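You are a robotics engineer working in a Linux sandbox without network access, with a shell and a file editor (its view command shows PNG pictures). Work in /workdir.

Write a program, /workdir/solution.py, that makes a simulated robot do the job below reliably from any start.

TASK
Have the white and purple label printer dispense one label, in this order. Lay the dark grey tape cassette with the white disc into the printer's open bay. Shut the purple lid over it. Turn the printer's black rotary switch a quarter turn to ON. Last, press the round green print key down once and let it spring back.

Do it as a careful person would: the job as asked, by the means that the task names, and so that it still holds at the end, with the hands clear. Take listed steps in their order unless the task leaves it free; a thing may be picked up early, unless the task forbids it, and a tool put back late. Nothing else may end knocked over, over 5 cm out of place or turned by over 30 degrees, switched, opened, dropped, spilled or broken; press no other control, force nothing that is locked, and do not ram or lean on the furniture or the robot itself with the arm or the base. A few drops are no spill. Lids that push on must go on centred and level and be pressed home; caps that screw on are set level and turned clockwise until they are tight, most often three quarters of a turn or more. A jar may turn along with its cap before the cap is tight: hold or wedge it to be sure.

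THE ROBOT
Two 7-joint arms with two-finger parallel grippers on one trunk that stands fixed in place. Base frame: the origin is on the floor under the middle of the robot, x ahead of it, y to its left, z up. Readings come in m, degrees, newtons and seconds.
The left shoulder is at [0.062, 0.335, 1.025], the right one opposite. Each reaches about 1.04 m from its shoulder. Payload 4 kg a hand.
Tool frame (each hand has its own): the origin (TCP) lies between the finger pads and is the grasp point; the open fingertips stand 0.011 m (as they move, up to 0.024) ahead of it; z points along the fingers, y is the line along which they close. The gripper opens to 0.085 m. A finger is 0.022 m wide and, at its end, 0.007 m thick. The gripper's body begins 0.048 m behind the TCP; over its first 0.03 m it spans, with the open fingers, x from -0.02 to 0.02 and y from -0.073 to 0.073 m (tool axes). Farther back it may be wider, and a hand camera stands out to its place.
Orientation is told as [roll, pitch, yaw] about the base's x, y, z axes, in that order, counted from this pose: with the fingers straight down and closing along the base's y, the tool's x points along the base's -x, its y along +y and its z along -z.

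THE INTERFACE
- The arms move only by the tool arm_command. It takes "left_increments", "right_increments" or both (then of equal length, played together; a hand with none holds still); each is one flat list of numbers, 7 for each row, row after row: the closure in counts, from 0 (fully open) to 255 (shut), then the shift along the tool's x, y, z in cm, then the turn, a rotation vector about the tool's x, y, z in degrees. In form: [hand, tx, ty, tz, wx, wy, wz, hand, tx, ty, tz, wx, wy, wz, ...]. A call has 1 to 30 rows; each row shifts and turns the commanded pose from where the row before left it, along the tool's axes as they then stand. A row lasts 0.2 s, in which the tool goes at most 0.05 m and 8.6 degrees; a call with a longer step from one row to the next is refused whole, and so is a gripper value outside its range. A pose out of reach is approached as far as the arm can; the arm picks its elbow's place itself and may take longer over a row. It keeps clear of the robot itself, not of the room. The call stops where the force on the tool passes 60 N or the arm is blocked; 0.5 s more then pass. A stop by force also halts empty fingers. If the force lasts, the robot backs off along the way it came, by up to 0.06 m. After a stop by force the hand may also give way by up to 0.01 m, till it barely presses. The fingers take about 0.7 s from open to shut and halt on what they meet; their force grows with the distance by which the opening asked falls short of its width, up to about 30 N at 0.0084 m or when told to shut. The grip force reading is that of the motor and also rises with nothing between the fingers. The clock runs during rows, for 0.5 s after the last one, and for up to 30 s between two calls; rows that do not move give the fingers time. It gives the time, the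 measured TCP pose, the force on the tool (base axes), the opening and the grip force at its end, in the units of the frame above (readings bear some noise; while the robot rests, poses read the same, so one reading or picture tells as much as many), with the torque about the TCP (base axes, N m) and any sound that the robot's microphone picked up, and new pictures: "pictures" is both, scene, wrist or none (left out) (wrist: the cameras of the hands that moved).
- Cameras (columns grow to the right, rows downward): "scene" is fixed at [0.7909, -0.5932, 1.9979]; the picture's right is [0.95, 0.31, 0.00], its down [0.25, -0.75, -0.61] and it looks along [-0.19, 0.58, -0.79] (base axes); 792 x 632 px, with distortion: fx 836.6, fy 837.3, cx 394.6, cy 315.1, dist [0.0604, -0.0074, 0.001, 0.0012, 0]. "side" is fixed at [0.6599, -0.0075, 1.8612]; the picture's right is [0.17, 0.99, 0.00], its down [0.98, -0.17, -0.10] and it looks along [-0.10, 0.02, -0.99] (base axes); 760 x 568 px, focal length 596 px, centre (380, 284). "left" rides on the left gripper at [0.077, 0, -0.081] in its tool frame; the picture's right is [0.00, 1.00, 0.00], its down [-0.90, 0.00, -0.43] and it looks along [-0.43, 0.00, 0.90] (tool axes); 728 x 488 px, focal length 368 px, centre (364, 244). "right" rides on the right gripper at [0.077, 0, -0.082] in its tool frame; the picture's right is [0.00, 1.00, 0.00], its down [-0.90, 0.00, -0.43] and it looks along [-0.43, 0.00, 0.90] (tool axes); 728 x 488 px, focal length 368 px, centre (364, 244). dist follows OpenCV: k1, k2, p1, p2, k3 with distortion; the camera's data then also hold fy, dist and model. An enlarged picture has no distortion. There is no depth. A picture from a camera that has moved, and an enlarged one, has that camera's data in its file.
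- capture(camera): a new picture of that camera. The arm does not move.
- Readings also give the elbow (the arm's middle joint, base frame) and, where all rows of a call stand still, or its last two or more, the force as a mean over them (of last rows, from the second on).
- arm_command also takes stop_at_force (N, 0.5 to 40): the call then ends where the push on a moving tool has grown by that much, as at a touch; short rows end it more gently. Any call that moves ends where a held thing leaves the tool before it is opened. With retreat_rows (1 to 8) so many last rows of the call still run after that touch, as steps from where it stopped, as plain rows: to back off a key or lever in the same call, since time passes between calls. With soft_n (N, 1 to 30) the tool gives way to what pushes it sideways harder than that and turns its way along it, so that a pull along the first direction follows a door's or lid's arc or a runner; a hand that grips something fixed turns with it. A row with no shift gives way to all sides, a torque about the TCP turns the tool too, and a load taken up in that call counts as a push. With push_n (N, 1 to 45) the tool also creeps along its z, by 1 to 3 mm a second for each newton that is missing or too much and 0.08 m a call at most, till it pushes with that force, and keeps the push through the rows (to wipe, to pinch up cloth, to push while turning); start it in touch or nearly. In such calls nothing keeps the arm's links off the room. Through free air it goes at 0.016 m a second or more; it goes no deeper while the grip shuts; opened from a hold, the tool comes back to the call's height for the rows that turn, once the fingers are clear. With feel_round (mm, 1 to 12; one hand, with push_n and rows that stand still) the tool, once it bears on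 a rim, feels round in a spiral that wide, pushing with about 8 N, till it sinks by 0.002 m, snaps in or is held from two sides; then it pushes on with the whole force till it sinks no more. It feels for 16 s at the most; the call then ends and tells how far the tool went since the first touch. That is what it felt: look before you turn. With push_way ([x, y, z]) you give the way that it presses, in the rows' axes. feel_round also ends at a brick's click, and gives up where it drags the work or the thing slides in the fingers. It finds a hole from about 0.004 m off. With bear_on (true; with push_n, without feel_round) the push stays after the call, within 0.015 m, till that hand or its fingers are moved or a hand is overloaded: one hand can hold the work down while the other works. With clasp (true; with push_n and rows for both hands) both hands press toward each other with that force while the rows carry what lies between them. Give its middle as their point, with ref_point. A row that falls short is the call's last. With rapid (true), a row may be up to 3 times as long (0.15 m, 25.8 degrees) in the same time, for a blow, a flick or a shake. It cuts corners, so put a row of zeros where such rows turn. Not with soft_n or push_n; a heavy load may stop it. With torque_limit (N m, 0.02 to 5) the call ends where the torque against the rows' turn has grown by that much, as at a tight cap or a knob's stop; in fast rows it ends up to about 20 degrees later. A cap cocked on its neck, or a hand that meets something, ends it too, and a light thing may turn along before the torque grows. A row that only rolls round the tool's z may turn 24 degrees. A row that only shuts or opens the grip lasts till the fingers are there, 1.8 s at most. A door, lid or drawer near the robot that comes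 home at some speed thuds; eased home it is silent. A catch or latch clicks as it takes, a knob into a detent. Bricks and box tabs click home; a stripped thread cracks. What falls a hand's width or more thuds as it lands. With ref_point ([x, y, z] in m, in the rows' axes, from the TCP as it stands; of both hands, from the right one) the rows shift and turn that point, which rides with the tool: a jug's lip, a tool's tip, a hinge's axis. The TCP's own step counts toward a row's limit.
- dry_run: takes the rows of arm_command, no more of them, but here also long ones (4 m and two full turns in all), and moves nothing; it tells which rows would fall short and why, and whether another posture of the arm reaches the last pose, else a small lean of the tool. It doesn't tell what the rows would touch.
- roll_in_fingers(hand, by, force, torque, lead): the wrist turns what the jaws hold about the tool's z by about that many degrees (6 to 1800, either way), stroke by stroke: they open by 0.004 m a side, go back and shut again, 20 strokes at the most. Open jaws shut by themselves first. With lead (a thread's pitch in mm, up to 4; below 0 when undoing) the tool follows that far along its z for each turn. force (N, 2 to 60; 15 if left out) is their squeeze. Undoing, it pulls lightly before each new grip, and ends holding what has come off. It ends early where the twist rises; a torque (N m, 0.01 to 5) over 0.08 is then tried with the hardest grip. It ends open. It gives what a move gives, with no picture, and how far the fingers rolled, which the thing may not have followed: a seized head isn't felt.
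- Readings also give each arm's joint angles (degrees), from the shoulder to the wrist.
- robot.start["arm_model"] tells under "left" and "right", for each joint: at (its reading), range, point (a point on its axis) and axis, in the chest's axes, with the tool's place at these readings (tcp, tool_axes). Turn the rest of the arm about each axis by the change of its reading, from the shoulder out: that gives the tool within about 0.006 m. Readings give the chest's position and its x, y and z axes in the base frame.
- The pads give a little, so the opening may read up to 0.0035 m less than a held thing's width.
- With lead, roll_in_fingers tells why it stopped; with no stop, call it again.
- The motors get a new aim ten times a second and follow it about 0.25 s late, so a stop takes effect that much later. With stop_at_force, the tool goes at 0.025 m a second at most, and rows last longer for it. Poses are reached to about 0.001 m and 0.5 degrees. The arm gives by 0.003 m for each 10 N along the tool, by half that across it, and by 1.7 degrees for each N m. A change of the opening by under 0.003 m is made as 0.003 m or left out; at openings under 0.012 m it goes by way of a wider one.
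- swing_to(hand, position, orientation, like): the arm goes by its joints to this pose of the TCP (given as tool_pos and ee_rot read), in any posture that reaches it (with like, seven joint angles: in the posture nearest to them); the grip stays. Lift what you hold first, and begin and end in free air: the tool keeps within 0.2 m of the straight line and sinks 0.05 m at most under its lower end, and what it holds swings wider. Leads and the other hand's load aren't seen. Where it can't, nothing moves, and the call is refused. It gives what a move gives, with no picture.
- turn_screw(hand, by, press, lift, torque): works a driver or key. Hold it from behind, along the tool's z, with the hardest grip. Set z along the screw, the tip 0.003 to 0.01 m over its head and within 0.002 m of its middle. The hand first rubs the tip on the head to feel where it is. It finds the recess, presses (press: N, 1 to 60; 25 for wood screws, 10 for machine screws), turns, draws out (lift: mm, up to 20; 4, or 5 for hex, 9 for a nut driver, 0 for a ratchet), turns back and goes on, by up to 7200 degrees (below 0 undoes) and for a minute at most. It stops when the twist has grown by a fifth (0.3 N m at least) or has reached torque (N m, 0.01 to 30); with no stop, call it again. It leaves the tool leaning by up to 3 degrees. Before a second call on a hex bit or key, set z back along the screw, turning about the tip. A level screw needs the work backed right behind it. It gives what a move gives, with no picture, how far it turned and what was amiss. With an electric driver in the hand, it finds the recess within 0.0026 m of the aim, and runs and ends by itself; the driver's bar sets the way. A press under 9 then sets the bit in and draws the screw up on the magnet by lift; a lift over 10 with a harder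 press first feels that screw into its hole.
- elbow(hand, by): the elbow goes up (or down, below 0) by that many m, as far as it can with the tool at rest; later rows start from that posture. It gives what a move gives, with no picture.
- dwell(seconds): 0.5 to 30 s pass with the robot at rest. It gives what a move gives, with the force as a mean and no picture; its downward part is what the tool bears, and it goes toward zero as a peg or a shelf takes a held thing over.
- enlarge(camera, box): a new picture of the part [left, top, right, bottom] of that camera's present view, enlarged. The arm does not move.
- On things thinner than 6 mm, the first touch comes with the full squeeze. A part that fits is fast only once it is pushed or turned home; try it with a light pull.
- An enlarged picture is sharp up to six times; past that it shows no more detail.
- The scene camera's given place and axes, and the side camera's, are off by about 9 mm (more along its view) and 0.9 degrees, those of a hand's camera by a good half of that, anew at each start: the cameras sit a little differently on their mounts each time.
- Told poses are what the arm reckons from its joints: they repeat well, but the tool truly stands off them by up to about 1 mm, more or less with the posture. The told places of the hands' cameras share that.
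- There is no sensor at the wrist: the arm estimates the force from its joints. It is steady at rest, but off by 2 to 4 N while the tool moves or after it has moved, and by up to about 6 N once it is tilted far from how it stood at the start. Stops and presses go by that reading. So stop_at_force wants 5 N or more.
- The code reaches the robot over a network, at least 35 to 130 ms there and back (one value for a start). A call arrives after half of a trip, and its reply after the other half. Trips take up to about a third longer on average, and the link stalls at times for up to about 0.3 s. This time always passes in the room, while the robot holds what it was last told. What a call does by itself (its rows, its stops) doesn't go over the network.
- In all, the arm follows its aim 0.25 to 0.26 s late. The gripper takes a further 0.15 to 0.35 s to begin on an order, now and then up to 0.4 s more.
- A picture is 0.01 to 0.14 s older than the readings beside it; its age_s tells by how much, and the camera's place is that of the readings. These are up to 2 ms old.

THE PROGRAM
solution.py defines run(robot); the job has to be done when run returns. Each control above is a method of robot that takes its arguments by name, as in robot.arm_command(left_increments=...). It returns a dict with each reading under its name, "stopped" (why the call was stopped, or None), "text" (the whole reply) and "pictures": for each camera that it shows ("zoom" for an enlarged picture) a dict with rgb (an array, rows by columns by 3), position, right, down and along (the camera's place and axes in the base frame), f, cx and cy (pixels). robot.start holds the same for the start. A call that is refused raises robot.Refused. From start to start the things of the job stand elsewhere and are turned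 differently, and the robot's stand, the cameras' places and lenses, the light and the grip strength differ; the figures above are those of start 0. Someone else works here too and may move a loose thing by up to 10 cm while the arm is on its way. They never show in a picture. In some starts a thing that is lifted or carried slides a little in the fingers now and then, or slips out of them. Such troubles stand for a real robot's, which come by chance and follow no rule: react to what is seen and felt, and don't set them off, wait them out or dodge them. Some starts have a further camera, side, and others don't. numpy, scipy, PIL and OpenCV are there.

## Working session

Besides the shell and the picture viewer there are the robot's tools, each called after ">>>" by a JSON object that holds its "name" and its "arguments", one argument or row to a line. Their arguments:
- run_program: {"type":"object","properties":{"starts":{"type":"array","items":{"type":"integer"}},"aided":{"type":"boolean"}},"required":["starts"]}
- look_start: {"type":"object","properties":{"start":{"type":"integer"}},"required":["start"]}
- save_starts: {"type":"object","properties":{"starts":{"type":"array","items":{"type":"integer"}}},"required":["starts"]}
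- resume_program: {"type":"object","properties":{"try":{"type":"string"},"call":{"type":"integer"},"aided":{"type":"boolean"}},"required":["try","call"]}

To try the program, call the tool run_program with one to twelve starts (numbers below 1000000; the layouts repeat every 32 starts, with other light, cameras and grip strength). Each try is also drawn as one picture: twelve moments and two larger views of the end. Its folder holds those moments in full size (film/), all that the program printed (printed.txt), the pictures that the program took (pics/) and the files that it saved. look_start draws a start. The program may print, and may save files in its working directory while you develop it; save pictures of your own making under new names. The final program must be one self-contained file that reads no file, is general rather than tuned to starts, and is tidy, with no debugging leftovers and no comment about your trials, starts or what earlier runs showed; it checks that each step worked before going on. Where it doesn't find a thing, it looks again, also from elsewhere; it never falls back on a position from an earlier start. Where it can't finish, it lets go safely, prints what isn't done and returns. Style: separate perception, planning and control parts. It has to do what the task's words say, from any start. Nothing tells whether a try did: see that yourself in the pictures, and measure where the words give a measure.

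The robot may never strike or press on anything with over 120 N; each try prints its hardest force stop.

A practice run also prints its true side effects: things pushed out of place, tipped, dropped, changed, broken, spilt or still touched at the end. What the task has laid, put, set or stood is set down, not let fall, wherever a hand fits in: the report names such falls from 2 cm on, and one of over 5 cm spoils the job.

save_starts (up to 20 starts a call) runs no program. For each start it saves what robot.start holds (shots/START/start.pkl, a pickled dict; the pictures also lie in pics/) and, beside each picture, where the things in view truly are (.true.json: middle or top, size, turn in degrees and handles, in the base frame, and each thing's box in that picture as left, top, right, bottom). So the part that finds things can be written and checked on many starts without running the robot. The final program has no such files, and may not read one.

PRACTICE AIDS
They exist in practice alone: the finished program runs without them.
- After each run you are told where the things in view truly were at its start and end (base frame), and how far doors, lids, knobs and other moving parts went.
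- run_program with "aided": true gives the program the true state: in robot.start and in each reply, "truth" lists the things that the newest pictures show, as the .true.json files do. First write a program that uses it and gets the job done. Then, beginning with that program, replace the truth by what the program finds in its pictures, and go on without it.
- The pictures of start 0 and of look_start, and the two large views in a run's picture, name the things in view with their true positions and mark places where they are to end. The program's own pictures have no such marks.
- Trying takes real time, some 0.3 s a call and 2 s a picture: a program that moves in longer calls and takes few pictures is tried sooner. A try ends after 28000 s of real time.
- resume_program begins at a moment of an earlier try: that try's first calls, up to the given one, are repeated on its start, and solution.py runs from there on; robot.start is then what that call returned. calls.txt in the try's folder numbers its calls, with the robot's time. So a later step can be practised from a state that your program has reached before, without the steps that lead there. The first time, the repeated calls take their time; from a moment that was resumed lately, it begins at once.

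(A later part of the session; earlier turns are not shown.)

>>> {"name": "run_program", "arguments": {
  "starts": [44,64,65,66,67,68,70,71,72,73,76,82],
  "aided": true
}}

```text
start 44: the program ran to its end; ended at 213 s after 147 calls; force stops 0; side effects: none; picture: runs/022_start44/film.png
truly, at the start (base frame, m): tape cassette middle [0.667, 0.134, 0.888], turned 92.0 degrees; label printer cassette bay top [0.83, 0.06, 0.92], turned -90.0 degrees; label printer lid middle [0.887, 0.06, 0.984], turned to 110.0 degrees (shut 0.0, open 110.0); label printer switch middle [0.83, -0.025, 0.953], turned to 0.0 degrees (shut 0.0, open 90.0); label printer print key middle [0.755, -0.03, 0.921], slid to -0.0 (shut 0.0, open 0.005); ceiling light switch middle [0.48, 0.467, 1.2], turned to 7.0 degrees (shut -7.0, open 7.0); painted finger plate middle [0.57, -0.12, 0.884], turned 0.0 degrees; spliced lead middle [0.57, -0.2, 0.885], turned 5.0 degrees; hot-air stand nozzle middle [0.702, -0.38, 1.153], slid to 0.0 (shut 0.0, open 0.1)
truly, at the end (base frame, m): tape cassette middle [0.834, 0.059, 0.928], turned 87.0 degrees; label printer cassette bay top [0.834, 0.059, 0.92], turned -92.0 degrees; label printer lid middle [0.83, 0.059, 0.943], turned to -0.0 degrees (shut 0.0, open 110.0); label printer switch middle [0.832, -0.026, 0.953], turned to 90.0 degrees (shut 0.0, open 90.0); label printer print key middle [0.757, -0.029, 0.921], slid to -0.0 (shut 0.0, open 0.005); label printer middle [0.804, 0.042, 0.91], turned -92.0 degrees; hot-air stand nozzle middle [0.702, -0.38, 1.153], slid to 0.0 (shut 0.0, open 0.1); painted finger plate middle [0.57, -0.12, 0.884], turned 0.0 degrees; spliced lead middle [0.57, -0.2, 0.885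], turned 5.0 degrees; crimps drawer middle [1.026, 0.068, 1.257], slid to 0.0 (shut 0.0, open 0.1); relays drawer middle [1.026, -0.028, 1.257], slid to -0.0 (shut 0.0, open 0.1); leds drawer middle [1.026, 0.068, 1.313], slid to -0.0 (shut 0.0, open 0.1); twelve volt bulb middle [0.6, -0.55, 0.906], turned -90.0 degrees; fuses two a drawer middle [1.026, -0.028, 1.313], slid to -0.0 (shut 0.0, open 0.1); switches drawer middle [1.026, -0.124, 1.257], slid to 0.0 (shut 0.0, open 0.1); electric bench wire drawer middle [0.688, -0.04, 0.738], slid to 0.0 (shut 0.0, open 0.351)
truly, parts that move: label printer lid turns from 0 (shut) to 110 (open) degrees: 110 at the start, 0 to 110 on the way, -0 at the end; label printer switch turns from 0 (shut) to 90 (open) degrees: 0 at the start, 0 to 90 on the way, 90 at the end; label printer print key slides from 0 (shut) to 5 (open) mm: -0 at the start, -0 to 4.1 on the way, -0 at the end; ceiling light switch turns from -7 (shut) to 7 (open) degrees: 7 at the start, 7 to 7 on the way, 7 at the end; hot-air stand nozzle slides from 0 (shut) to 100 (open) mm: 0 at the start, 0 to 0 on the way, 0 at the end; crimps drawer slides from 0 (shut) to 100 (open) mm: 0 at the start, 0 to 0 on the way, 0 at the end; relays drawer slides from 0 (shut) to 100 (open) mm: -0 at the start, -0 to -0 on the way, -0 at the end; leds drawer slides from 0 (shut) to 100 (open) mm: -0 at the start, -0 to -0 on the way, -0 at the end
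Setback: the cassette isn't where it was.
The label is out.

start 64: the program ran to its end; ended at 211 s after 147 calls; force stops 0; side effects: none; picture: runs/022_start64/film.png
truly, at the start (base frame, m): tape cassette middle [0.502, 0.197, 0.888], turned -89.0 degrees; label printer cassette bay top [0.83, 0.11, 0.92], turned -90.0 degrees; label printer lid middle [0.887, 0.11, 0.984], turned to 110.0 degrees (shut 0.0, open 110.0); label printer switch middle [0.83, 0.025, 0.953], turned to 0.0 degrees (shut 0.0, open 90.0); label printer print key middle [0.755, 0.02, 0.921], slid to -0.0 (shut 0.0, open 0.005); ceiling light switch middle [0.48, 0.517, 1.2], turned to 7.0 degrees (shut -7.0, open 7.0); painted finger plate middle [0.57, -0.07, 0.884], turned 0.0 degrees; spliced lead middle [0.57, -0.15, 0.885], turned 5.0 degrees; hot-air stand nozzle middle [0.702, -0.33, 1.153], slid to 0.0 (shut 0.0, open 0.1)
truly, at the end (base frame, m): tape cassette middle [0.833, 0.107, 0.928], turned -92.0 degrees; label printer cassette bay top [0.833, 0.107, 0.92], turned -92.0 degrees; label printer lid middle [0.829, 0.107, 0.943], turned to -0.0 degrees (shut 0.0, open 110.0); label printer switch middle [0.83, 0.022, 0.953], turned to 90.0 degrees (shut 0.0, open 90.0); label printer print key middle [0.755, 0.02, 0.921], slid to -0.0 (shut 0.0, open 0.005); hot-air stand nozzle middle [0.702, -0.33, 1.153], slid to 0.0 (shut 0.0, open 0.1); label printer middle [0.803, 0.091, 0.91], turned -92.0 degrees; painted finger plate middle [0.57, -0.07, 0.884], turned 0.0 degrees; twelve volt bulb middle [0.6, -0.5, 0.906], turned -90.0 degrees; spliced lead middle [0.57, -0.15, 0.885], turned 5.0 degrees; crimps drawer middle [1.026, 0.118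, 1.257], slid to 0.0 (shut 0.0, open 0.1); six volt bulb middle [0.6, -0.55, 0.903], turned -90.0 degrees; sleeves drawer middle [1.026, 0.214, 1.257], slid to -0.0 (shut 0.0, open 0.1); leds drawer middle [1.026, 0.118, 1.313], slid to -0.0 (shut 0.0, open 0.1); diodes drawer middle [1.026, 0.214, 1.313], slid to 0.0 (shut 0.0, open 0.1); electric bench wire drawer middle [0.688, 0.01, 0.738], slid to 0.0 (shut 0.0, open 0.351)
truly, parts that move: label printer lid turns from 0 (shut) to 110 (open) degrees: 110 at the start, -0 to 110 on the way, -0 at the end; label printer switch turns from 0 (shut) to 90 (open) degrees: 0 at the start, 0 to 90 on the way, 90 at the end; label printer print key slides from 0 (shut) to 5 (open) mm: -0 at the start, -0 to 5 on the way, -0 at the end; ceiling light switch turns from -7 (shut) to 7 (open) degrees: 7 at the start, 7 to 7 on the way, 7 at the end; hot-air stand nozzle slides from 0 (shut) to 100 (open) mm: 0 at the start, 0 to 0 on the way, 0 at the end; hot-air stand dial turns from 0 (shut) to 120 (open) degrees: 0 at the start, 0 to 0 on the way, 0 at the end; crimps drawer slides from 0 (shut) to 100 (open) mm: 0 at the start, 0 to 0 on the way, 0 at the end; sleeves drawer slides from 0 (shut) to 100 (open) mm: -0 at the start, -0 to -0 on the way, -0 at the end
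The label is out.

start 65: the program ran to its end; ended at 256 s after 183 calls; force stops 0; side effects: none; picture: runs/022_start65/film.png
truly, at the start (base frame, m): tape cassette middle [0.565, -0.046, 0.888], turned -120.0 degrees; label printer cassette bay top [0.83, 0.06, 0.92], turned -90.0 degrees; label printer lid middle [0.887, 0.06, 0.984], turned to 110.0 degrees (shut 0.0, open 110.0); label printer switch middle [0.83, -0.025, 0.953], turned to 0.0 degrees (shut 0.0, open 90.0); label printer print key middle [0.755, -0.03, 0.921], slid to -0.0 (shut 0.0, open 0.005); ceiling light switch middle [0.48, 0.467, 1.2], turned to 7.0 degrees (shut -7.0, open 7.0); painted finger plate middle [0.57, -0.12, 0.884], turned 0.0 degrees; spliced lead middle [0.57, -0.2, 0.885], turned 5.0 degrees; hot-air stand nozzle middle [0.702, -0.38, 1.153], slid to 0.0 (shut 0.0, open 0.1)
truly, at the end (base frame, m): tape cassette middle [0.834, 0.062, 0.928], turned -93.0 degrees; label printer cassette bay top [0.834, 0.062, 0.92], turned -92.0 degrees; label printer lid middle [0.83, 0.062, 0.943], turned to -0.0 degrees (shut 0.0, open 110.0); label printer switch middle [0.831, -0.023, 0.953], turned to 90.0 degrees (shut 0.0, open 90.0); label printer print key middle [0.756, -0.025, 0.921], slid to -0.0 (shut 0.0, open 0.005); hot-air stand nozzle middle [0.702, -0.38, 1.153], slid to 0.0 (shut 0.0, open 0.1); label printer middle [0.804, 0.046, 0.91], turned -92.0 degrees; painted finger plate middle [0.57, -0.12, 0.884], turned 0.0 degrees; spliced lead middle [0.57, -0.2, 0.885], turned 5.0 degrees; twelve volt bulb middle [0.6, -0.55, 0.906], turned -90.0 degrees; electric bench wire drawer middle [0.688, -0.04, 0.738], slid to 0.0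 (shut 0.0, open 0.351); label printer cord middle [1.019, -0.052, 0.907]; ceiling light switch middle [0.48, 0.467, 1.2], turned to 7.0 degrees (shut -7.0, open 7.0); six volt bulb middle [0.6, -0.6, 0.903], turned -90.0 degrees
truly, parts that move: label printer lid turns from 0 (shut) to 110 (open) degrees: 110 at the start, -0 to 110 on the way, -0 at the end; label printer switch turns from 0 (shut) to 90 (open) degrees: 0 at the start, 0 to 90 on the way, 90 at the end; label printer print key slides from 0 (shut) to 5 (open) mm: -0 at the start, -0 to 5 on the way, -0 at the end; ceiling light switch turns from -7 (shut) to 7 (open) degrees: 7 at the start, 7 to 7 on the way, 7 at the end; hot-air stand nozzle slides from 0 (shut) to 100 (open) mm: 0 at the start, 0 to 0 on the way, 0 at the end; electric bench wire drawer slides from 0 (shut) to 351 (open) mm: 0 at the start, 0 to 0 on the way, 0 at the end; hot-air stand dial turns from 0 (shut) to 120 (open) degrees: 0 at the start, 0 to 0 on the way, 0 at the end; electric bench tape drawer slides from 0 (shut) to 351 (open) mm: 0 at the start, 0 to 0 on the way, 0 at the end
Setback: the cassette has slipped out of the fingers.
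Setback: the hand was stopped on its way (stopped in row 3 (left hand): the held thing left the tool; the commanded pose is now the measured one).
The label is out.

start 66: the program ran to its end; ended at 228 s after 158 calls; force stops 0; side effects: none; picture: runs/022_start66/film.png
truly, at the start (base frame, m): tape cassette middle [0.717, 0.112, 0.888], turned -14.0 degrees; label printer cassette bay top [0.88, 0.06, 0.92], turned -90.0 degrees; label printer lid middle [0.937, 0.06, 0.984], turned to 110.0 degrees (shut 0.0, open 110.0); label printer switch middle [0.88, -0.025, 0.953], turned to 0.0 degrees (shut 0.0, open 90.0); label printer print key middle [0.805, -0.03, 0.921], slid to -0.0 (shut 0.0, open 0.005); ceiling light switch middle [0.53, 0.467, 1.2], turned to 7.0 degrees (shut -7.0, open 7.0); painted finger plate middle [0.62, -0.12, 0.884], turned 0.0 degrees; spliced lead middle [0.62, -0.2, 0.885], turned 5.0 degrees
truly, at the end (base frame, m): tape cassette middle [0.884, 0.06, 0.928], turned -2.0 degrees; label printer cassette bay top [0.884, 0.06, 0.92], turned -92.0 degrees; label printer lid middle [0.88, 0.06, 0.943], turned to -0.0 degrees (shut 0.0, open 110.0); label printer switch middle [0.881, -0.025, 0.953], turned to 89.9 degrees (shut 0.0, open 90.0); label printer print key middle [0.806, -0.028, 0.921], slid to -0.0 (shut 0.0, open 0.005); label printer middle [0.853, 0.043, 0.91], turned -92.0 degrees; painted finger plate middle [0.62, -0.12, 0.884], turned 0.0 degrees; hot-air stand nozzle middle [0.752, -0.38, 1.153], slid to 0.0 (shut 0.0, open 0.1); parts packet middle [1.049, -0.046, 1.252], turned -89.0 degrees; crimps drawer middle [1.076, 0.068, 1.257], slid to 0.0 (shut 0.0, open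 0.1); spliced lead middle [0.62, -0.2, 0.885], turned 5.0 degrees; parts packet middle [1.049, -0.103, 1.252], turned -90.0 degrees; relays drawer middle [1.076, -0.028, 1.257], slid to -0.0 (shut 0.0, open 0.1); sleeves drawer middle [1.076, 0.164, 1.257], slid to -0.0 (shut 0.0, open 0.1); parts packet middle [1.049, -0.142, 1.252], turned -89.0 degrees; fuses two a drawer middle [1.076, -0.028, 1.313], slid to -0.0 (shut 0.0, open 0.1)
truly, parts that move: label printer lid turns from 0 (shut) to 110 (open) degrees: 110 at the start, -0 to 110 on the way, -0 at the end; label printer switch turns from 0 (shut) to 90 (open) degrees: 0 at the start, 0 to 90 on the way, 89.9 at the end; label printer print key slides from 0 (shut) to 5 (open) mm: -0 at the start, -0 to 5 on the way, -0 at the end; ceiling light switch turns from -7 (shut) to 7 (open) degrees: 7 at the start, 7 to 7 on the way, 7 at the end; hot-air stand nozzle slides from 0 (shut) to 100 (open) mm: 0 at the start, 0 to 0 on the way, 0 at the end; crimps drawer slides from 0 (shut) to 100 (open) mm: 0 at the start, 0 to 0 on the way, 0 at the end; relays drawer slides from 0 (shut) to 100 (open) mm: -0 at the start, -0 to -0 on the way, -0 at the end; sleeves drawer slides from 0 (shut) to 100 (open) mm: -0 at the start, -0 to -0 on the way, -0 at the end
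Setback: the cassette isn't where it was.
The label is out.

start 67: the program ran to its end; ended at 222 s after 150 calls; force stops 0; side effects: none; picture: runs/022_start67/film.png
truly, at the start (base frame, m): tape cassette middle [0.576, 0.101, 0.888], turned -174.0 degrees; label printer cassette bay top [0.83, 0.06, 0.92], turned -90.0 degrees; label printer lid middle [0.887, 0.06, 0.984], turned to 110.0 degrees (shut 0.0, open 110.0); label printer switch middle [0.83, -0.025, 0.953], turned to 0.0 degrees (shut 0.0, open 90.0); label printer print key middle [0.755, -0.03, 0.921], slid to -0.0 (shut 0.0, open 0.005); ceiling light switch middle [0.48, 0.467, 1.2], turned to 7.0 degrees (shut -7.0, open 7.0); painted finger plate middle [0.57, -0.12, 0.884], turned 0.0 degrees; spliced lead middle [0.57, -0.2, 0.885], turned 5.0 degrees; hot-air stand nozzle middle [0.702, -0.38, 1.153], slid to 0.0 (shut 0.0, open 0.1)
truly, at the end (base frame, m): tape cassette middle [0.833, 0.059, 0.928], turned 178.0 degrees; label printer cassette bay top [0.833, 0.059, 0.92], turned -92.0 degrees; label printer lid middle [0.829, 0.059, 0.943], turned to -0.0 degrees (shut 0.0, open 110.0); label printer switch middle [0.829, -0.026, 0.953], turned to 90.0 degrees (shut 0.0, open 90.0); label printer print key middle [0.754, -0.029, 0.921], slid to -0.0 (shut 0.0, open 0.005); hot-air stand nozzle middle [0.702, -0.38, 1.153], slid to 0.0 (shut 0.0, open 0.1); label printer middle [0.802, 0.042, 0.91], turned -92.0 degrees; painted finger plate middle [0.57, -0.12, 0.884], turned 0.0 degrees; spliced lead middle [0.57, -0.2, 0.885], turned 5.0 degrees; crimps drawer middle [1.026, 0.068, 1.257], slid to 0.0 (shut 0.0, open 0.1); sleeves drawer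 middle [1.026, 0.164, 1.257], slid to -0.0 (shut 0.0, open 0.1); twelve volt bulb middle [0.6, -0.55, 0.906], turned -90.0 degrees; leds drawer middle [1.026, 0.068, 1.313], slid to -0.0 (shut 0.0, open 0.1); switches drawer middle [1.026, -0.124, 1.257], slid to 0.0 (shut 0.0, open 0.1); electric bench wire drawer middle [0.688, -0.04, 0.738], slid to 0.0 (shut 0.0, open 0.351); six volt bulb middle [0.6, -0.6, 0.903], turned -90.0 degrees
truly, parts that move: label printer lid turns from 0 (shut) to 110 (open) degrees: 110 at the start, -0 to 110 on the way, -0 at the end; label printer switch turns from 0 (shut) to 90 (open) degrees: 0 at the start, 0 to 90 on the way, 90 at the end; label printer print key slides from 0 (shut) to 5 (open) mm: -0 at the start, -0 to 5 on the way, -0 at the end; ceiling light switch turns from -7 (shut) to 7 (open) degrees: 7 at the start, 7 to 7 on the way, 7 at the end; hot-air stand nozzle slides from 0 (shut) to 100 (open) mm: 0 at the start, 0 to 0 on the way, 0 at the end; crimps drawer slides from 0 (shut) to 100 (open) mm: 0 at the start, 0 to 0 on the way, 0 at the end; sleeves drawer slides from 0 (shut) to 100 (open) mm: -0 at the start, -0 to -0 on the way, -0 at the end; leds drawer slides from 0 (shut) to 100 (open) mm: -0 at the start, -0 to -0 on the way, -0 at the end
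Setback: the cassette isn't where it was.
The label is out.

start 68: the program ran to its end; ended at 293 s after 197 calls; force stops 0; side effects: none; picture: runs/022_start68/film.png
truly, at the start (base frame, m): tape cassette middle [0.649, 0.02, 0.888], turned 155.0 degrees; label printer cassette bay top [0.83, 0.06, 0.92], turned -90.0 degrees; label printer lid middle [0.887, 0.06, 0.984], turned to 110.0 degrees (shut 0.0, open 110.0); label printer switch middle [0.83, -0.025, 0.953], turned to 0.0 degrees (shut 0.0, open 90.0); label printer print key middle [0.755, -0.03, 0.921], slid to -0.0 (shut 0.0, open 0.005); ceiling light switch middle [0.48, 0.467, 1.2], turned to 7.0 degrees (shut -7.0, open 7.0); painted finger plate middle [0.57, -0.12, 0.884], turned 0.0 degrees; spliced lead middle [0.57, -0.2, 0.885], turned 5.0 degrees; hot-air stand nozzle middle [0.702, -0.38, 1.153], slid to 0.0 (shut 0.0, open 0.1)
truly, at the end (base frame, m): tape cassette middle [0.833, 0.059, 0.928], turned 178.0 degrees; label printer cassette bay top [0.833, 0.059, 0.92], turned -93.0 degrees; label printer lid middle [0.829, 0.06, 0.943], turned to -0.0 degrees (shut 0.0, open 110.0); label printer switch middle [0.829, -0.026, 0.953], turned to 90.0 degrees (shut 0.0, open 90.0); label printer print key middle [0.754, -0.027, 0.921], slid to -0.0 (shut 0.0, open 0.005); hot-air stand nozzle middle [0.702, -0.38, 1.153], slid to 0.0 (shut 0.0, open 0.1); label printer middle [0.802, 0.043, 0.91], turned -93.0 degrees; painted finger plate middle [0.57, -0.12, 0.884], turned 0.0 degrees; spliced lead middle [0.57, -0.2, 0.885], turned 5.0 degrees; crimps drawer middle [1.026, 0.068, 1.257], slid to 0.0 (shut 0.0, open 0.1); relays drawer middle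 [1.026, -0.028, 1.257], slid to -0.0 (shut 0.0, open 0.1); twelve volt bulb middle [0.6, -0.55, 0.906], turned -90.0 degrees; leds drawer middle [1.026, 0.068, 1.313], slid to -0.0 (shut 0.0, open 0.1); fuses two a drawer middle [1.026, -0.028, 1.313], slid to -0.0 (shut 0.0, open 0.1); switches drawer middle [1.026, -0.124, 1.257], slid to 0.0 (shut 0.0, open 0.1); electric bench wire drawer middle [0.688, -0.04, 0.738], slid to 0.0 (shut 0.0, open 0.351)
truly, parts that move: label printer lid turns from 0 (shut) to 110 (open) degrees: 110 at the start, -0 to 110 on the way, -0 at the end; label printer switch turns from 0 (shut) to 90 (open) degrees: 0 at the start, 0 to 90 on the way, 90 at the end; label printer print key slides from 0 (shut) to 5 (open) mm: -0 at the start, -0 to 5 on the way, -0 at the end; ceiling light switch turns from -7 (shut) to 7 (open) degrees: 7 at the start, 7 to 7 on the way, 7 at the end; hot-air stand nozzle slides from 0 (shut) to 100 (open) mm: 0 at the start, 0 to 0 on the way, 0 at the end; hot-air stand dial turns from 0 (shut) to 120 (open) degrees: 0 at the start, 0 to 0 on the way, 0 at the end; crimps drawer slides from 0 (shut) to 100 (open) mm: 0 at the start, 0 to 0 on the way, 0 at the end; relays drawer slides from 0 (shut) to 100 (open) mm: -0 at the start, -0 to -0 on the way, -0 at the end
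Setback: the cassette has slipped out of the fingers.
Setback: the cassette isn't where it was.
Setback: the hand was stopped on its way (stopped in row 3 (left hand): the held thing left the tool; the commanded pose is now the measured one).
Setback: the cassette has slipped out of the fingers.
The label is out.

start 70: the program ran to its end; ended at 197 s after 142 calls; force stops 0; side effects: none; picture: runs/022_start70/film.png
truly, at the start (base frame, m): tape cassette middle [0.51, 0.056, 0.888], turned 24.0 degrees; label printer cassette bay top [0.83, 0.06, 0.92], turned -90.0 degrees; label printer lid middle [0.887, 0.06, 0.984], turned to 110.0 degrees (shut 0.0, open 110.0); label printer switch middle [0.83, -0.025, 0.953], turned to 0.0 degrees (shut 0.0, open 90.0); label printer print key middle [0.755, -0.03, 0.921], slid to -0.0 (shut 0.0, open 0.005); ceiling light switch middle [0.48, 0.467, 1.2], turned to 7.0 degrees (shut -7.0, open 7.0); painted finger plate middle [0.57, -0.12, 0.884], turned 0.0 degrees; spliced lead middle [0.57, -0.2, 0.885], turned 5.0 degrees; hot-air stand nozzle middle [0.702, -0.38, 1.153], slid to 0.0 (shut 0.0, open 0.1)
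truly, at the end (base frame, m): label printer cassette bay top [0.833, 0.061, 0.92], turned -92.0 degrees; label printer lid middle [0.829, 0.061, 0.943], turned to -0.0 degrees (shut 0.0, open 110.0); label printer switch middle [0.83, -0.024, 0.953], turned to 90.0 degrees (shut 0.0, open 90.0); label printer print key middle [0.755, -0.026, 0.921], slid to -0.0 (shut 0.0, open 0.005); label printer middle [0.803, 0.045, 0.91], turned -92.0 degrees; hot-air stand nozzle middle [0.702, -0.38, 1.153], slid to 0.0 (shut 0.0, open 0.1); painted finger plate middle [0.57, -0.12, 0.884], turned 0.0 degrees; spliced lead middle [0.57, -0.2, 0.885], turned 5.0 degrees; relays drawer middle [1.026, -0.028, 1.257], slid to -0.0 (shut 0.0, open 0.1); fuses two a drawer middle [1.026, -0.028, 1.313], slid to -0.0 (shut 0.0, open 0.1); twelve volt bulb middle [0.6, -0.55, 0.906], turned -90.0 degrees; switches drawer middle [1.026, -0.124, 1.257], slid to 0.0 (shut 0.0, open 0.1); electric bench wire drawer middle [0.688, -0.04, 0.738], slid to 0.0 (shut 0.0, open 0.351); fuses five a drawer middle [1.026, -0.124, 1.313], slid to 0.0 (shut 0.0, open 0.1); label printer cord middle [1.019, -0.052, 0.907]; six volt bulb middle [0.6, -0.6, 0.903], turned -90.0 degrees
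truly, parts that move: label printer lid turns from 0 (shut) to 110 (open) degrees: 110 at the start, -0 to 110 on the way, -0 at the end; label printer switch turns from 0 (shut) to 90 (open) degrees: 0 at the start, 0 to 90 on the way, 90 at the end; label printer print key slides from 0 (shut) to 5 (open) mm: -0 at the start, -0 to 5 on the way, -0 at the end; ceiling light switch turns from -7 (shut) to 7 (open) degrees: 7 at the start, 7 to 7 on the way, 7 at the end; hot-air stand nozzle slides from 0 (shut) to 100 (open) mm: 0 at the start, 0 to 0 on the way, 0 at the end; relays drawer slides from 0 (shut) to 100 (open) mm: -0 at the start, -0 to -0 on the way, -0 at the end; fuses two a drawer slides from 0 (shut) to 100 (open) mm: -0 at the start, -0 to -0 on the way, -0 at the end; switches drawer slides from 0 (shut) to 100 (open) mm: 0 at the start, 0 to 0 on the way, 0 at the end
The label is out.

start 71: the program ran to its end; ended at 250 s after 168 calls; force stops 0; side effects: none; picture: runs/022_start71/film.png
truly, at the start (base frame, m): tape cassette middle [0.568, -0.074, 0.888], turned 39.0 degrees; label printer cassette bay top [0.83, 0.01, 0.92], turned -90.0 degrees; label printer lid middle [0.887, 0.01, 0.984], turned to 110.0 degrees (shut 0.0, open 110.0); label printer switch middle [0.83, -0.075, 0.953], turned to 0.0 degrees (shut 0.0, open 90.0); label printer print key middle [0.755, -0.08, 0.921], slid to -0.0 (shut 0.0, open 0.005); ceiling light switch middle [0.48, 0.417, 1.2], turned to 7.0 degrees (shut -7.0, open 7.0); painted finger plate middle [0.57, -0.17, 0.884], turned 0.0 degrees; spliced lead middle [0.57, -0.25, 0.885], turned 5.0 degrees
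truly, at the end (base frame, m): tape cassette middle [0.833, 0.008, 0.928], turned -3.0 degrees; label printer cassette bay top [0.833, 0.008, 0.92], turned -92.0 degrees; label printer lid middle [0.829, 0.009, 0.943], turned to -0.0 degrees (shut 0.0, open 110.0); label printer switch middle [0.829, -0.076, 0.953], turned to 90.0 degrees (shut 0.0, open 90.0); label printer print key middle [0.754, -0.078, 0.921], slid to -0.0 (shut 0.0, open 0.005); label printer middle [0.802, -0.008, 0.91], turned -92.0 degrees; painted finger plate middle [0.57, -0.17, 0.884], turned 0.0 degrees; hot-air stand nozzle middle [0.702, -0.43, 1.153], slid to 0.0 (shut 0.0, open 0.1); spliced lead middle [0.57, -0.25, 0.885], turned 5.0 degrees; electric bench wire drawer middle [0.688, -0.09, 0.738], slid to 0.0 (shut 0.0, open 0.351); label printer cord middle [1.019, -0.103, 0.907]; ceiling light switch middle [0.48, 0.417, 1.2], turned to 7.0 degrees (shut -7.0, open 7.0); twelve volt bulb middle [0.6, -0.6, 0.906], turned -90.0 degrees
truly, parts that move: label printer lid turns from 0 (shut) to 110 (open) degrees: 110 at the start, -0 to 110 on the way, -0 at the end; label printer switch turns from 0 (shut) to 90 (open) degrees: 0 at the start, 0 to 90 on the way, 90 at the end; label printer print key slides from 0 (shut) to 5 (open) mm: -0 at the start, -0 to 5 on the way, -0 at the end; ceiling light switch turns from -7 (shut) to 7 (open) degrees: 7 at the start, 7 to 7 on the way, 7 at the end; hot-air stand nozzle slides from 0 (shut) to 100 (open) mm: 0 at the start, 0 to 0 on the way, 0 at the end; electric bench wire drawer slides from 0 (shut) to 351 (open) mm: 0 at the start, 0 to 0 on the way, 0 at the end; electric bench tape drawer slides from 0 (shut) to 351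 (open) mm: 0 at the start, 0 to 0 on the way, 0 at the end; hot-air stand dial turns from 0 (shut) to 120 (open) degrees: 0 at the start, 0 to 0 on the way, 0 at the end
Setback: the cassette isn't where it was.
Setback: the hand was stopped on its way (stopped in row 8 (left hand): the held thing left the tool; the commanded pose is now the measured one).
The label is out.

start 72: the program ran to its end; ended at 203 s after 146 calls; force stops 0; side effects: none; picture: runs/022_start72/film.png
truly, at the start (base frame, m): tape cassette middle [0.643, 0.113, 0.888], turned -100.0 degrees; label printer cassette bay top [0.83, 0.06, 0.92], turned -90.0 degrees; label printer lid middle [0.887, 0.06, 0.984], turned to 110.0 degrees (shut 0.0, open 110.0); label printer switch middle [0.83, -0.025, 0.953], turned to 0.0 degrees (shut 0.0, open 90.0); label printer print key middle [0.755, -0.03, 0.921], slid to -0.0 (shut 0.0, open 0.005); ceiling light switch middle [0.48, 0.467, 1.2], turned to 7.0 degrees (shut -7.0, open 7.0); painted finger plate middle [0.57, -0.12, 0.884], turned 0.0 degrees; spliced lead middle [0.57, -0.2, 0.885], turned 5.0 degrees; hot-air stand nozzle middle [0.702, -0.38, 1.153], slid to 0.0 (shut 0.0, open 0.1)
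truly, at the end (base frame, m): tape cassette middle [0.832, 0.059, 0.928], turned -92.0 degrees; label printer cassette bay top [0.832, 0.059, 0.92], turned -92.0 degrees; label printer lid middle [0.828, 0.059, 0.943], turned to -0.0 degrees (shut 0.0, open 110.0); label printer switch middle [0.83, -0.026, 0.953], turned to 90.0 degrees (shut 0.0, open 90.0); label printer print key middle [0.755, -0.029, 0.921], slid to -0.0 (shut 0.0, open 0.005); label printer middle [0.802, 0.042, 0.91], turned -92.0 degrees; hot-air stand nozzle middle [0.702, -0.38, 1.153], slid to 0.0 (shut 0.0, open 0.1); painted finger plate middle [0.57, -0.12, 0.884], turned 0.0 degrees; spliced lead middle [0.57, -0.2, 0.885], turned 5.0 degrees; crimps drawer middle [1.026, 0.068, 1.257], slid to 0.0 (shut 0.0, open 0.1); relays drawer middle [1.026, -0.028, 1.257], slid to -0.0 (shut 0.0, open 0.1); sleeves drawer middle [1.026, 0.164, 1.257], slid to -0.0 (shut 0.0, open 0.1); leds drawer middle [1.026, 0.068, 1.313], slid to -0.0 (shut 0.0, open 0.1); twelve volt bulb middle [0.6, -0.55, 0.906], turned -90.0 degrees; fuses two a drawer middle [1.026, -0.028, 1.313], slid to -0.0 (shut 0.0, open 0.1); diodes drawer middle [1.026, 0.164, 1.313], slid to 0.0 (shut 0.0, open 0.1)
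truly, parts that move: label printer lid turns from 0 (shut) to 110 (open) degrees: 110 at the start, -0 to 110 on the way, -0 at the end; label printer switch turns from 0 (shut) to 90 (open) degrees: 0 at the start, 0 to 90 on the way, 90 at the end; label printer print key slides from 0 (shut) to 5 (open) mm: -0 at the start, -0 to 5 on the way, -0 at the end; ceiling light switch turns from -7 (shut) to 7 (open) degrees: 7 at the start, 7 to 7 on the way, 7 at the end; hot-air stand nozzle slides from 0 (shut) to 100 (open) mm: 0 at the start, 0 to 0 on the way, 0 at the end; crimps drawer slides from 0 (shut) to 100 (open) mm: 0 at the start, 0 to 0 on the way, 0 at the end; relays drawer slides from 0 (shut) to 100 (open) mm: -0 at the start, -0 to -0 on the way, -0 at the end; sleeves drawer slides from 0 (shut) to 100 (open) mm: -0 at the start, -0 to -0 on the way, -0 at the end
The label is out.

start 73: the program ran to its end; ended at 199 s after 145 calls; force stops 0; side effects: none; picture: runs/022_start73/film.png
truly, at the start (base frame, m): tape cassette middle [0.512, 0.091, 0.888], turned -119.0 degrees; label printer cassette bay top [0.83, 0.01, 0.92], turned -90.0 degrees; label printer lid middle [0.887, 0.01, 0.984], turned to 110.0 degrees (shut 0.0, open 110.0); label printer switch middle [0.83, -0.075, 0.953], turned to 0.0 degrees (shut 0.0, open 90.0); label printer print key middle [0.755, -0.08, 0.921], slid to -0.0 (shut 0.0, open 0.005); ceiling light switch middle [0.48, 0.417, 1.2], turned to 7.0 degrees (shut -7.0, open 7.0); painted finger plate middle [0.57, -0.17, 0.884], turned 0.0 degrees; spliced lead middle [0.57, -0.25, 0.885], turned 5.0 degrees
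truly, at the end (base frame, m): tape cassette middle [0.833, 0.012, 0.928], turned -92.0 degrees; label printer cassette bay top [0.833, 0.012, 0.92], turned -92.0 degrees; label printer lid middle [0.829, 0.012, 0.943], turned to -0.0 degrees (shut 0.0, open 110.0); label printer switch middle [0.831, -0.073, 0.953], turned to 89.9 degrees (shut 0.0, open 90.0); label printer print key middle [0.756, -0.076, 0.921], slid to -0.0 (shut 0.0, open 0.005); label printer middle [0.803, -0.005, 0.91], turned -92.0 degrees; hot-air stand nozzle middle [0.702, -0.43, 1.153], slid to 0.0 (shut 0.0, open 0.1); painted finger plate middle [0.57, -0.17, 0.884], turned 0.0 degrees; spliced lead middle [0.57, -0.25, 0.885], turned 5.0 degrees; crimps drawer middle [1.026, 0.018, 1.257], slid to 0.0 (shut 0.0, open 0.1); relays drawer middle [1.026, -0.078, 1.257], slid to -0.0 (shut 0.0, open 0.1); leds drawer middle [1.026, 0.018, 1.313], slid to -0.0 (shut 0.0, open 0.1); fuses two a drawer middle [1.026, -0.078, 1.313], slid to -0.0 (shut 0.0, open 0.1); four hundred seventy r drawer middle [1.026, 0.018, 1.369], slid to 0.0 (shut 0.0, open 0.1); switches drawer middle [1.026, -0.174, 1.257], slid to 0.0 (shut 0.0, open 0.1); electric bench wire drawer middle [0.688, -0.09, 0.738], slid to 0.0 (shut 0.0, open 0.351)
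truly, parts that move: label printer lid turns from 0 (shut) to 110 (open) degrees: 110 at the start, -0 to 110 on the way, -0 at the end; label printer switch turns from 0 (shut) to 90 (open) degrees: 0 at the start, 0 to 90 on the way, 89.9 at the end; label printer print key slides from 0 (shut) to 5 (open) mm: -0 at the start, -0 to 4.9 on the way, -0 at the end; ceiling light switch turns from -7 (shut) to 7 (open) degrees: 7 at the start, 7 to 7 on the way, 7 at the end; hot-air stand nozzle slides from 0 (shut) to 100 (open) mm: 0 at the start, 0 to 0 on the way, 0 at the end; crimps drawer slides from 0 (shut) to 100 (open) mm: 0 at the start, 0 to 0 on the way, 0 at the end; relays drawer slides from 0 (shut) to 100 (open) mm: -0 at the start, -0 to -0 on the way, -0 at the end; leds drawer slides from 0 (shut) to 100 (open) mm: -0 at the start, -0 to -0 on the way, -0 at the end
The label is out.

start 76: the program ran to its end; ended at 199 s after 143 calls; force stops 0; side effects: none; picture: runs/022_start76/film.png
truly, at the start (base frame, m): tape cassette middle [0.667, 0.134, 0.888], turned 92.0 degrees; label printer cassette bay top [0.83, 0.06, 0.92], turned -90.0 degrees; label printer lid middle [0.887, 0.06, 0.984], turned to 110.0 degrees (shut 0.0, open 110.0); label printer switch middle [0.83, -0.025, 0.953], turned to 0.0 degrees (shut 0.0, open 90.0); label printer print key middle [0.755, -0.03, 0.921], slid to -0.0 (shut 0.0, open 0.005); ceiling light switch middle [0.48, 0.467, 1.2], turned to 7.0 degrees (shut -7.0, open 7.0); painted finger plate middle [0.57, -0.12, 0.884], turned 0.0 degrees; spliced lead middle [0.57, -0.2, 0.885], turned 5.0 degrees; hot-air stand nozzle middle [0.702, -0.38, 1.153], slid to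 0.0 (shut 0.0, open 0.1)
truly, at the end (base frame, m): tape cassette middle [0.833, 0.059, 0.928], turned 88.0 degrees; label printer cassette bay top [0.833, 0.059, 0.92], turned -92.0 degrees; label printer lid middle [0.829, 0.059, 0.943], turned to -0.0 degrees (shut 0.0, open 110.0); label printer switch middle [0.83, -0.026, 0.953], turned to 90.0 degrees (shut 0.0, open 90.0); label printer print key middle [0.755, -0.029, 0.921], slid to -0.0 (shut 0.0, open 0.005); hot-air stand nozzle middle [0.702, -0.38, 1.153], slid to 0.0 (shut 0.0, open 0.1); label printer middle [0.803, 0.043, 0.91], turned -92.0 degrees; painted finger plate middle [0.57, -0.12, 0.884], turned 0.0 degrees; spliced lead middle [0.57, -0.2, 0.885], turned 5.0 degrees; switches drawer middle [1.026, -0.124, 1.257], slid to 0.0 (shut 0.0, open 0.1); twelve volt bulb middle [0.6, -0.55, 0.906], turned -90.0 degrees; electric bench wire drawer middle [0.688, -0.04, 0.738], slid to 0.0 (shut 0.0, open 0.351); fuses five a drawer middle [1.026, -0.124, 1.313], slid to 0.0 (shut 0.0, open 0.1); label printer cord middle [1.019, -0.052, 0.907]; ceiling light switch middle [0.48, 0.467, 1.2], turned to 7.0 degrees (shut -7.0, open 7.0)
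truly, parts that move: label printer lid turns from 0 (shut) to 110 (open) degrees: 110 at the start, -0 to 110 on the way, -0 at the end; label printer switch turns from 0 (shut) to 90 (open) degrees: 0 at the start, 0 to 90 on the way, 90 at the end; label printer print key slides from 0 (shut) to 5 (open) mm: -0 at the start, -0 to 5 on the way, -0 at the end; ceiling light switch turns from -7 (shut) to 7 (open) degrees: 7 at the start, 7 to 7 on the way, 7 at the end; hot-air stand nozzle slides from 0 (shut) to 100 (open) mm: 0 at the start, 0 to 0 on the way, 0 at the end; switches drawer slides from 0 (shut) to 100 (open) mm: 0 at the start, 0 to 0 on the way, 0 at the end; fuses five a drawer slides from 0 (shut) to 100 (open) mm: 0 at the start, 0 to 0 on the way, 0 at the end; electric bench wire drawer slides from 0 (shut) to 351 (open) mm: 0 at the start, 0 to 0 on the way, 0 at the end
The label is out.

start 82: the program ran to its end; ended at 192 s after 140 calls; force stops 0; side effects: none; picture: runs/022_start82/film.png
truly, at the start (base frame, m): tape cassette middle [0.669, 0.061, 0.888], turned -169.0 degrees; label printer cassette bay top [0.83, 0.11, 0.92], turned -90.0 degrees; label printer lid middle [0.887, 0.11, 0.984], turned to 110.0 degrees (shut 0.0, open 110.0); label printer switch middle [0.83, 0.025, 0.953], turned to 0.0 degrees (shut 0.0, open 90.0); label printer print key middle [0.755, 0.02, 0.921], slid to -0.0 (shut 0.0, open 0.005); spliced lead middle [0.57, -0.15, 0.885], turned 5.0 degrees; painted finger plate middle [0.57, -0.07, 0.884], turned 0.0 degrees; ceiling light switch middle [0.48, 0.517, 1.2], turned to 7.0 degrees (shut -7.0, open 7.0); hot-air stand nozzle middle [0.702, -0.33, 1.153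], slid to 0.0 (shut 0.0, open 0.1)
truly, at the end (base frame, m): tape cassette middle [0.834, 0.11, 0.928], turned 178.0 degrees; label printer cassette bay top [0.834, 0.11, 0.92], turned -92.0 degrees; label printer lid middle [0.83, 0.11, 0.943], turned to -0.0 degrees (shut 0.0, open 110.0); label printer switch middle [0.831, 0.025, 0.953], turned to 90.0 degrees (shut 0.0, open 90.0); label printer print key middle [0.756, 0.023, 0.921], slid to -0.0 (shut 0.0, open 0.005); hot-air stand nozzle middle [0.702, -0.33, 1.153], slid to 0.0 (shut 0.0, open 0.1); label printer middle [0.803, 0.093, 0.91], turned -92.0 degrees; painted finger plate middle [0.57, -0.07, 0.884], turned 0.0 degrees; twelve volt bulb middle [0.6, -0.5, 0.906], turned -90.0 degrees; crimps drawer middle [1.026, 0.118, 1.257], slid to 0.0 (shut 0.0, open 0.1); spliced lead middle [0.57, -0.15, 0.885], turned 5.0 degrees; sleeves drawer middle [1.026, 0.214, 1.257], slid to -0.0 (shut 0.0, open 0.1); leds drawer middle [1.026, 0.118, 1.313], slid to -0.0 (shut 0.0, open 0.1); six volt bulb middle [0.6, -0.55, 0.903], turned -90.0 degrees; diodes drawer middle [1.026, 0.214, 1.313], slid to 0.0 (shut 0.0, open 0.1); electric bench wire drawer middle [0.688, 0.01, 0.738], slid to 0.0 (shut 0.0, open 0.351)
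truly, parts that move: label printer lid turns from 0 (shut) to 110 (open) degrees: 110 at the start, -0 to 110 on the way, -0 at the end; label printer switch turns from 0 (shut) to 90 (open) degrees: 0 at the start, 0 to 90 on the way, 90 at the end; label printer print key slides from 0 (shut) to 5 (open) mm: -0 at the start, -0 to 5 on the way, -0 at the end; ceiling light switch turns from -7 (shut) to 7 (open) degrees: 7 at the start, 7 to 7 on the way, 7 at the end; hot-air stand nozzle slides from 0 (shut) to 100 (open) mm: 0 at the start, 0 to 0 on the way, 0 at the end; hot-air stand dial turns from 0 (shut) to 120 (open) degrees: 0 at the start, 0 to 0 on the way, 0 at the end; crimps drawer slides from 0 (shut) to 100 (open) mm: 0 at the start, 0 to 0 on the way, 0 at the end; sleeves drawer slides from 0 (shut) to 100 (open) mm: -0 at the start, -0 to -0 on the way, -0 at the end
The label is out.
```

```bash
cd /workdir && python3 dev/sum.py 022 | cut -c1-330; grep -A1 print_label runs/022_start44/trace.txt | grep -v "^--" | sed 's/ q \[.*el \[[^]]*\]//' | cut -c1-200; grep print_label/press runs/022_start64/trace.txt | sed 's/ q \[.*el \[[^]]*\]//' | cut -c1-200
```

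```text
022_start44 wallgap 0.23 q5 -16..17 q6 11..100 q7 -63..30 share 0.95 n 145 none 0 {'loadP': 15, 'shutP': 16} ['97:shut:click', '123:turn:click', '138:prin:click']  cpu 3.175
022_start64 wallgap 0.24 q5 -9..24 q6 9..109 q7 -60..30 share 0.95 n 147 none 0 {'loadP': 14, 'shutP': 15, 'prinP': 6} ['94:shut:click', '120:turn:click', '137:prin:click']  cpu 2.958
022_start65 wallgap 0.24 q5 -14..18 q6 11..100 q7 -62..31 share 0.94 n 143 none 0 {'loadP': 12, 'shutP': 16} ['30:load:stopped in row 1 (left hand): the held thing left the tool; the comman', '46:load:stopped in row 3 (left hand): the held thing left the tool; the comman', '128:shut:click', '155:turn:click', '174:prin:click']  c
022_start66 wallgap 0.20 q5 -30..19 q6 -7..100 q7 -64..43 share 0.92 n 149 none 0 {'load': 7, 'loadP': 13, 'shutP': 20} ['107:shut:click', '133:turn:click', '148:prin:click']  cpu 3.422
022_start67 wallgap 0.20 q5 0..33 q6 12..100 q7 -80..24 share 0.93 n 141 none 0 {'loadP': 14, 'shutP': 14, 'prinP': 6} ['98:shut:click', '124:turn:click', '140:prin:click']  cpu 3.158
022_start68 wallgap 0.25 q5 -28..11 q6 12..107 q7 -56..37 share 0.93 n 142 none 0 {'loadP': 14, 'shutP': 12} ['27:load:stopped in row 2 (left hand): the held thing left the tool; the comman', '53:load:stopped in row 3 (left hand): the held thing left the tool; the comman', '70:load:stopped in row 1 (left hand): the held thing le
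022_start70 wallgap 0.20 q5 -5..40 q6 13..100 q7 -98..23 share 0.93 n 144 none 0 {'load': 6, 'loadP': 14, 'shutP': 19, 'prinP': 8} ['91:shut:click', '117:turn:click', '133:prin:click']  cpu 2.833
022_start71 wallgap 0.25 q5 -56..-9 q6 8..102 q7 -55..64 share 0.88 n 145 none 0 {'loadP': 14, 'shutP': 15} ['44:load:stopped in row 8 (left hand): the held thing left the tool; the comman', '117:shut:click', '143:turn:click', '159:prin:click']  cpu 3.536
022_start72 wallgap 0.23 q5 -11..23 q6 10..100 q7 -65..31 share 0.95 n 149 none 0 {'loadP': 15, 'shutP': 15} ['93:shut:click', '120:turn:click', '136:prin:click']  cpu 2.964
022_start73 wallgap 0.22 q5 -29..25 q6 -3..100 q7 -75..33 share 0.95 n 150 none 0 {'loadP': 12, 'shutP': 14} ['91:shut:click', '118:turn:click', '136:prin:click']  cpu 2.706
022_start76 wallgap 0.24 q5 -18..15 q6 12..100 q7 -60..32 share 0.95 n 144 none 0 {'loadP': 14, 'shutP': 17, 'prinP': 7} ['37:load:stopped in row 8 (left hand): the force on the tool changed by as much', '89:shut:click', '117:turn:click', '134:prin:click']  cpu 2.793
022_start82 wallgap 0.28 q5 -31..9 q6 10..107 q7 -48..40 share 0.94 n 149 none 0 {'loadP': 14, 'shutP': 9} ['36:load:stopped in row 8 (left hand): the force on the tool changed by as much', '88:shut:click', '115:turn:click', '131:prin:click']  cpu 2.888
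129 t187.6 print_label/inspect_printer/look_at/go r1 [0.7307, 0.043, 1.053] az-16.0 t35.5 F [0.0, -1.8, 2.3] w 0.0852 
130 t188.3 print_label/inspect_printer/look_at/view r1 [0.7306, 0.0429, 1.0532] az-16.0 t35.5 F [-0.1, -1.9, 2.8] w 0.0852 
      T cassette [0.834, 0.059, 0.928] 0 87.0; bay [0.834, 0.059, 0.92]  -92.0; lid -0.0; switch 90.0; key -0.0
131 t190.6 print_label/press_on/open_to r1 [0.7311, 0.0432, 1.0528] az-16.0 t35.5 F [-1.1, -1.7, 2.4] w 0.0 
132 t193.6 print_label/press_on/approach/go r12 [0.7539, -0.0303, 0.9713] az-19.4 t30.3 F [1.1, -1.2, 1.9] w 0.0 
133 t194.3 print_label/press_on/approach/view r1 [0.7537, -0.0305, 0.9717] az-19.6 t30.4 F [1.1, -1.3, 1.6] w 0.0 
      T cassette [0.834, 0.059, 0.928] 0 87.0; bay [0.834, 0.059, 0.92]  -92.0; lid -0.0; switch 90.0; key -0.0
134 t195.7 print_label/press_on/travel r4 [0.754, -0.0307, 0.9549] az-19.4 t30.3 F [-0.1, -0.3, 0.2] w 0.0 
135 t196.4 print_label/press_on/press r1 [0.7541, -0.0309, 0.9537] az-19.6 t30.4 F [-0.4, -1.0, -0.4] w 0.0 
136 t197.2 print_label/press_on/press r1 [0.7538, -0.0307, 0.9528] az-19.6 t30.4 F [-0.8, -0.9, 1.9] w 0.0 
137 t198.0 print_label/press_on/press r1 [0.7538, -0.0308, 0.9517] az-19.6 t30.4 F [-0.3, -1.5, 3.2] w 0.0 
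138 t198.7 print_label/press_on/press r1 [0.7539, -0.0308, 0.9504] az-19.4 t30.5 F [0.4, -1.7, 4.3] w 0.0  heard: click
139 t199.5 print_label/press_on/press r1 [0.7539, -0.0308, 0.95] az-19.4 t30.6 F [-0.1, -1.3, 4.3] w 0.0 
140 t200.2 print_label/press_on/press r1 [0.7537, -0.0306, 0.9496] az-19.6 t30.8 F [0.7, -2.6, 4.2] w 0.0 
141 t201.7 print_label/press_on/press r1 [0.7543, -0.0317, 0.9554] az-19.6 t30.3 F [-1.3, -2.8, 2.0] w 0.0 
142 t203.6 print_label/press_on/lift r3 [0.7538, -0.0306, 0.9844] az-19.4 t30.3 F [-1.2, -1.8, 1.1] w 0.0 
143 t205.4 print_label/inspect_printer/look_at/open_to r1 [0.7538, -0.0308, 0.9849] az-19.6 t30.4 F [-1.5, -1.9, 1.1] w 0.0852 
144 t208.3 print_label/inspect_printer/look_at/go r12 [0.7313, 0.0432, 1.0535] az-16.1 t35.2 F [-1.2, -2.7, 1.4] w 0.0852 
145 t209.1 print_label/inspect_printer/look_at/view r1 [0.7314, 0.0429, 1.0531] az-15.9 t35.2 F [-1.4, -2.3, 1.7] w 0.0852 
      T cassette [0.834, 0.059, 0.928] 0 87.0; bay [0.834, 0.059, 0.92]  -92.0; lid -0.0; switch 90.0; key -0.0
128 t186.8 print_label/press_on/open_to r1 [0.7277, 0.091, 1.0541] az-13.7 t35.3 F [1.4, 0.1, 0.7] w 0.0 
129 t189.8 print_label/press_on/approach/go r12 [0.751, 0.0195, 0.973] az-16.3 t30.4 F [2.0, 0.2, 1.3] w 0.0 
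130 t190.6 print_label/press_on/approach/view r1 [0.7508, 0.0196, 0.9726] az-16.3 t30.4 F [2.0, 0.0, 1.7] w 0.0 
131 t192.1 print_label/press_on/travel r4 [0.7507, 0.0192, 0.9558] az-16.3 t30.4 F [1.0, 0.0, 0.6] w 0.0 
132 t192.9 print_label/press_on/travel r1 [0.7527, 0.0213, 0.955] az-16.5 t30.4 F [0.8, -0.1, 0.9] w 0.0 
133 t193.7 print_label/press_on/press r1 [0.7526, 0.0211, 0.9542] az-16.3 t30.4 F [1.0, 0.2, 0.9] w 0.0 
134 t194.5 print_label/press_on/press r1 [0.7517, 0.0213, 0.9529] az-16.5 t30.4 F [1.4, 0.2, 1.0] w 0.0 
135 t195.3 print_label/press_on/press r1 [0.7516, 0.0212, 0.9519] az-16.5 t30.5 F [1.8, -0.1, 2.3] w 0.0 
136 t196.1 print_label/press_on/press r1 [0.7515, 0.0216, 0.95] az-16.3 t30.5 F [2.2, -0.7, 2.8] w 0.0 
137 t196.9 print_label/press_on/press r1 [0.7517, 0.0214, 0.9488] az-16.3 t30.5 F [2.0, -0.4, 3.8] w 0.0  heard: click
138 t197.7 print_label/press_on/press r1 [0.7517, 0.0214, 0.9477] az-16.3 t30.5 F [1.8, -0.3, 4.6] w 0.0 
139 t198.5 print_label/press_on/press r1 [0.7517, 0.0214, 0.9476] az-16.5 t30.6 F [1.0, 0.1, 6.2] w 0.0 
140 t199.6 print_label/press_on/press r2 [0.7523, 0.0211, 0.9553] az-16.5 t30.4 F [1.4, -0.8, 0.7] w 0.0 
141 t200.9 print_label/press_on/lift r3 [0.7523, 0.0215, 0.9859] az-16.3 t30.4 F [2.6, -0.4, 0.3] w 0.0 
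```

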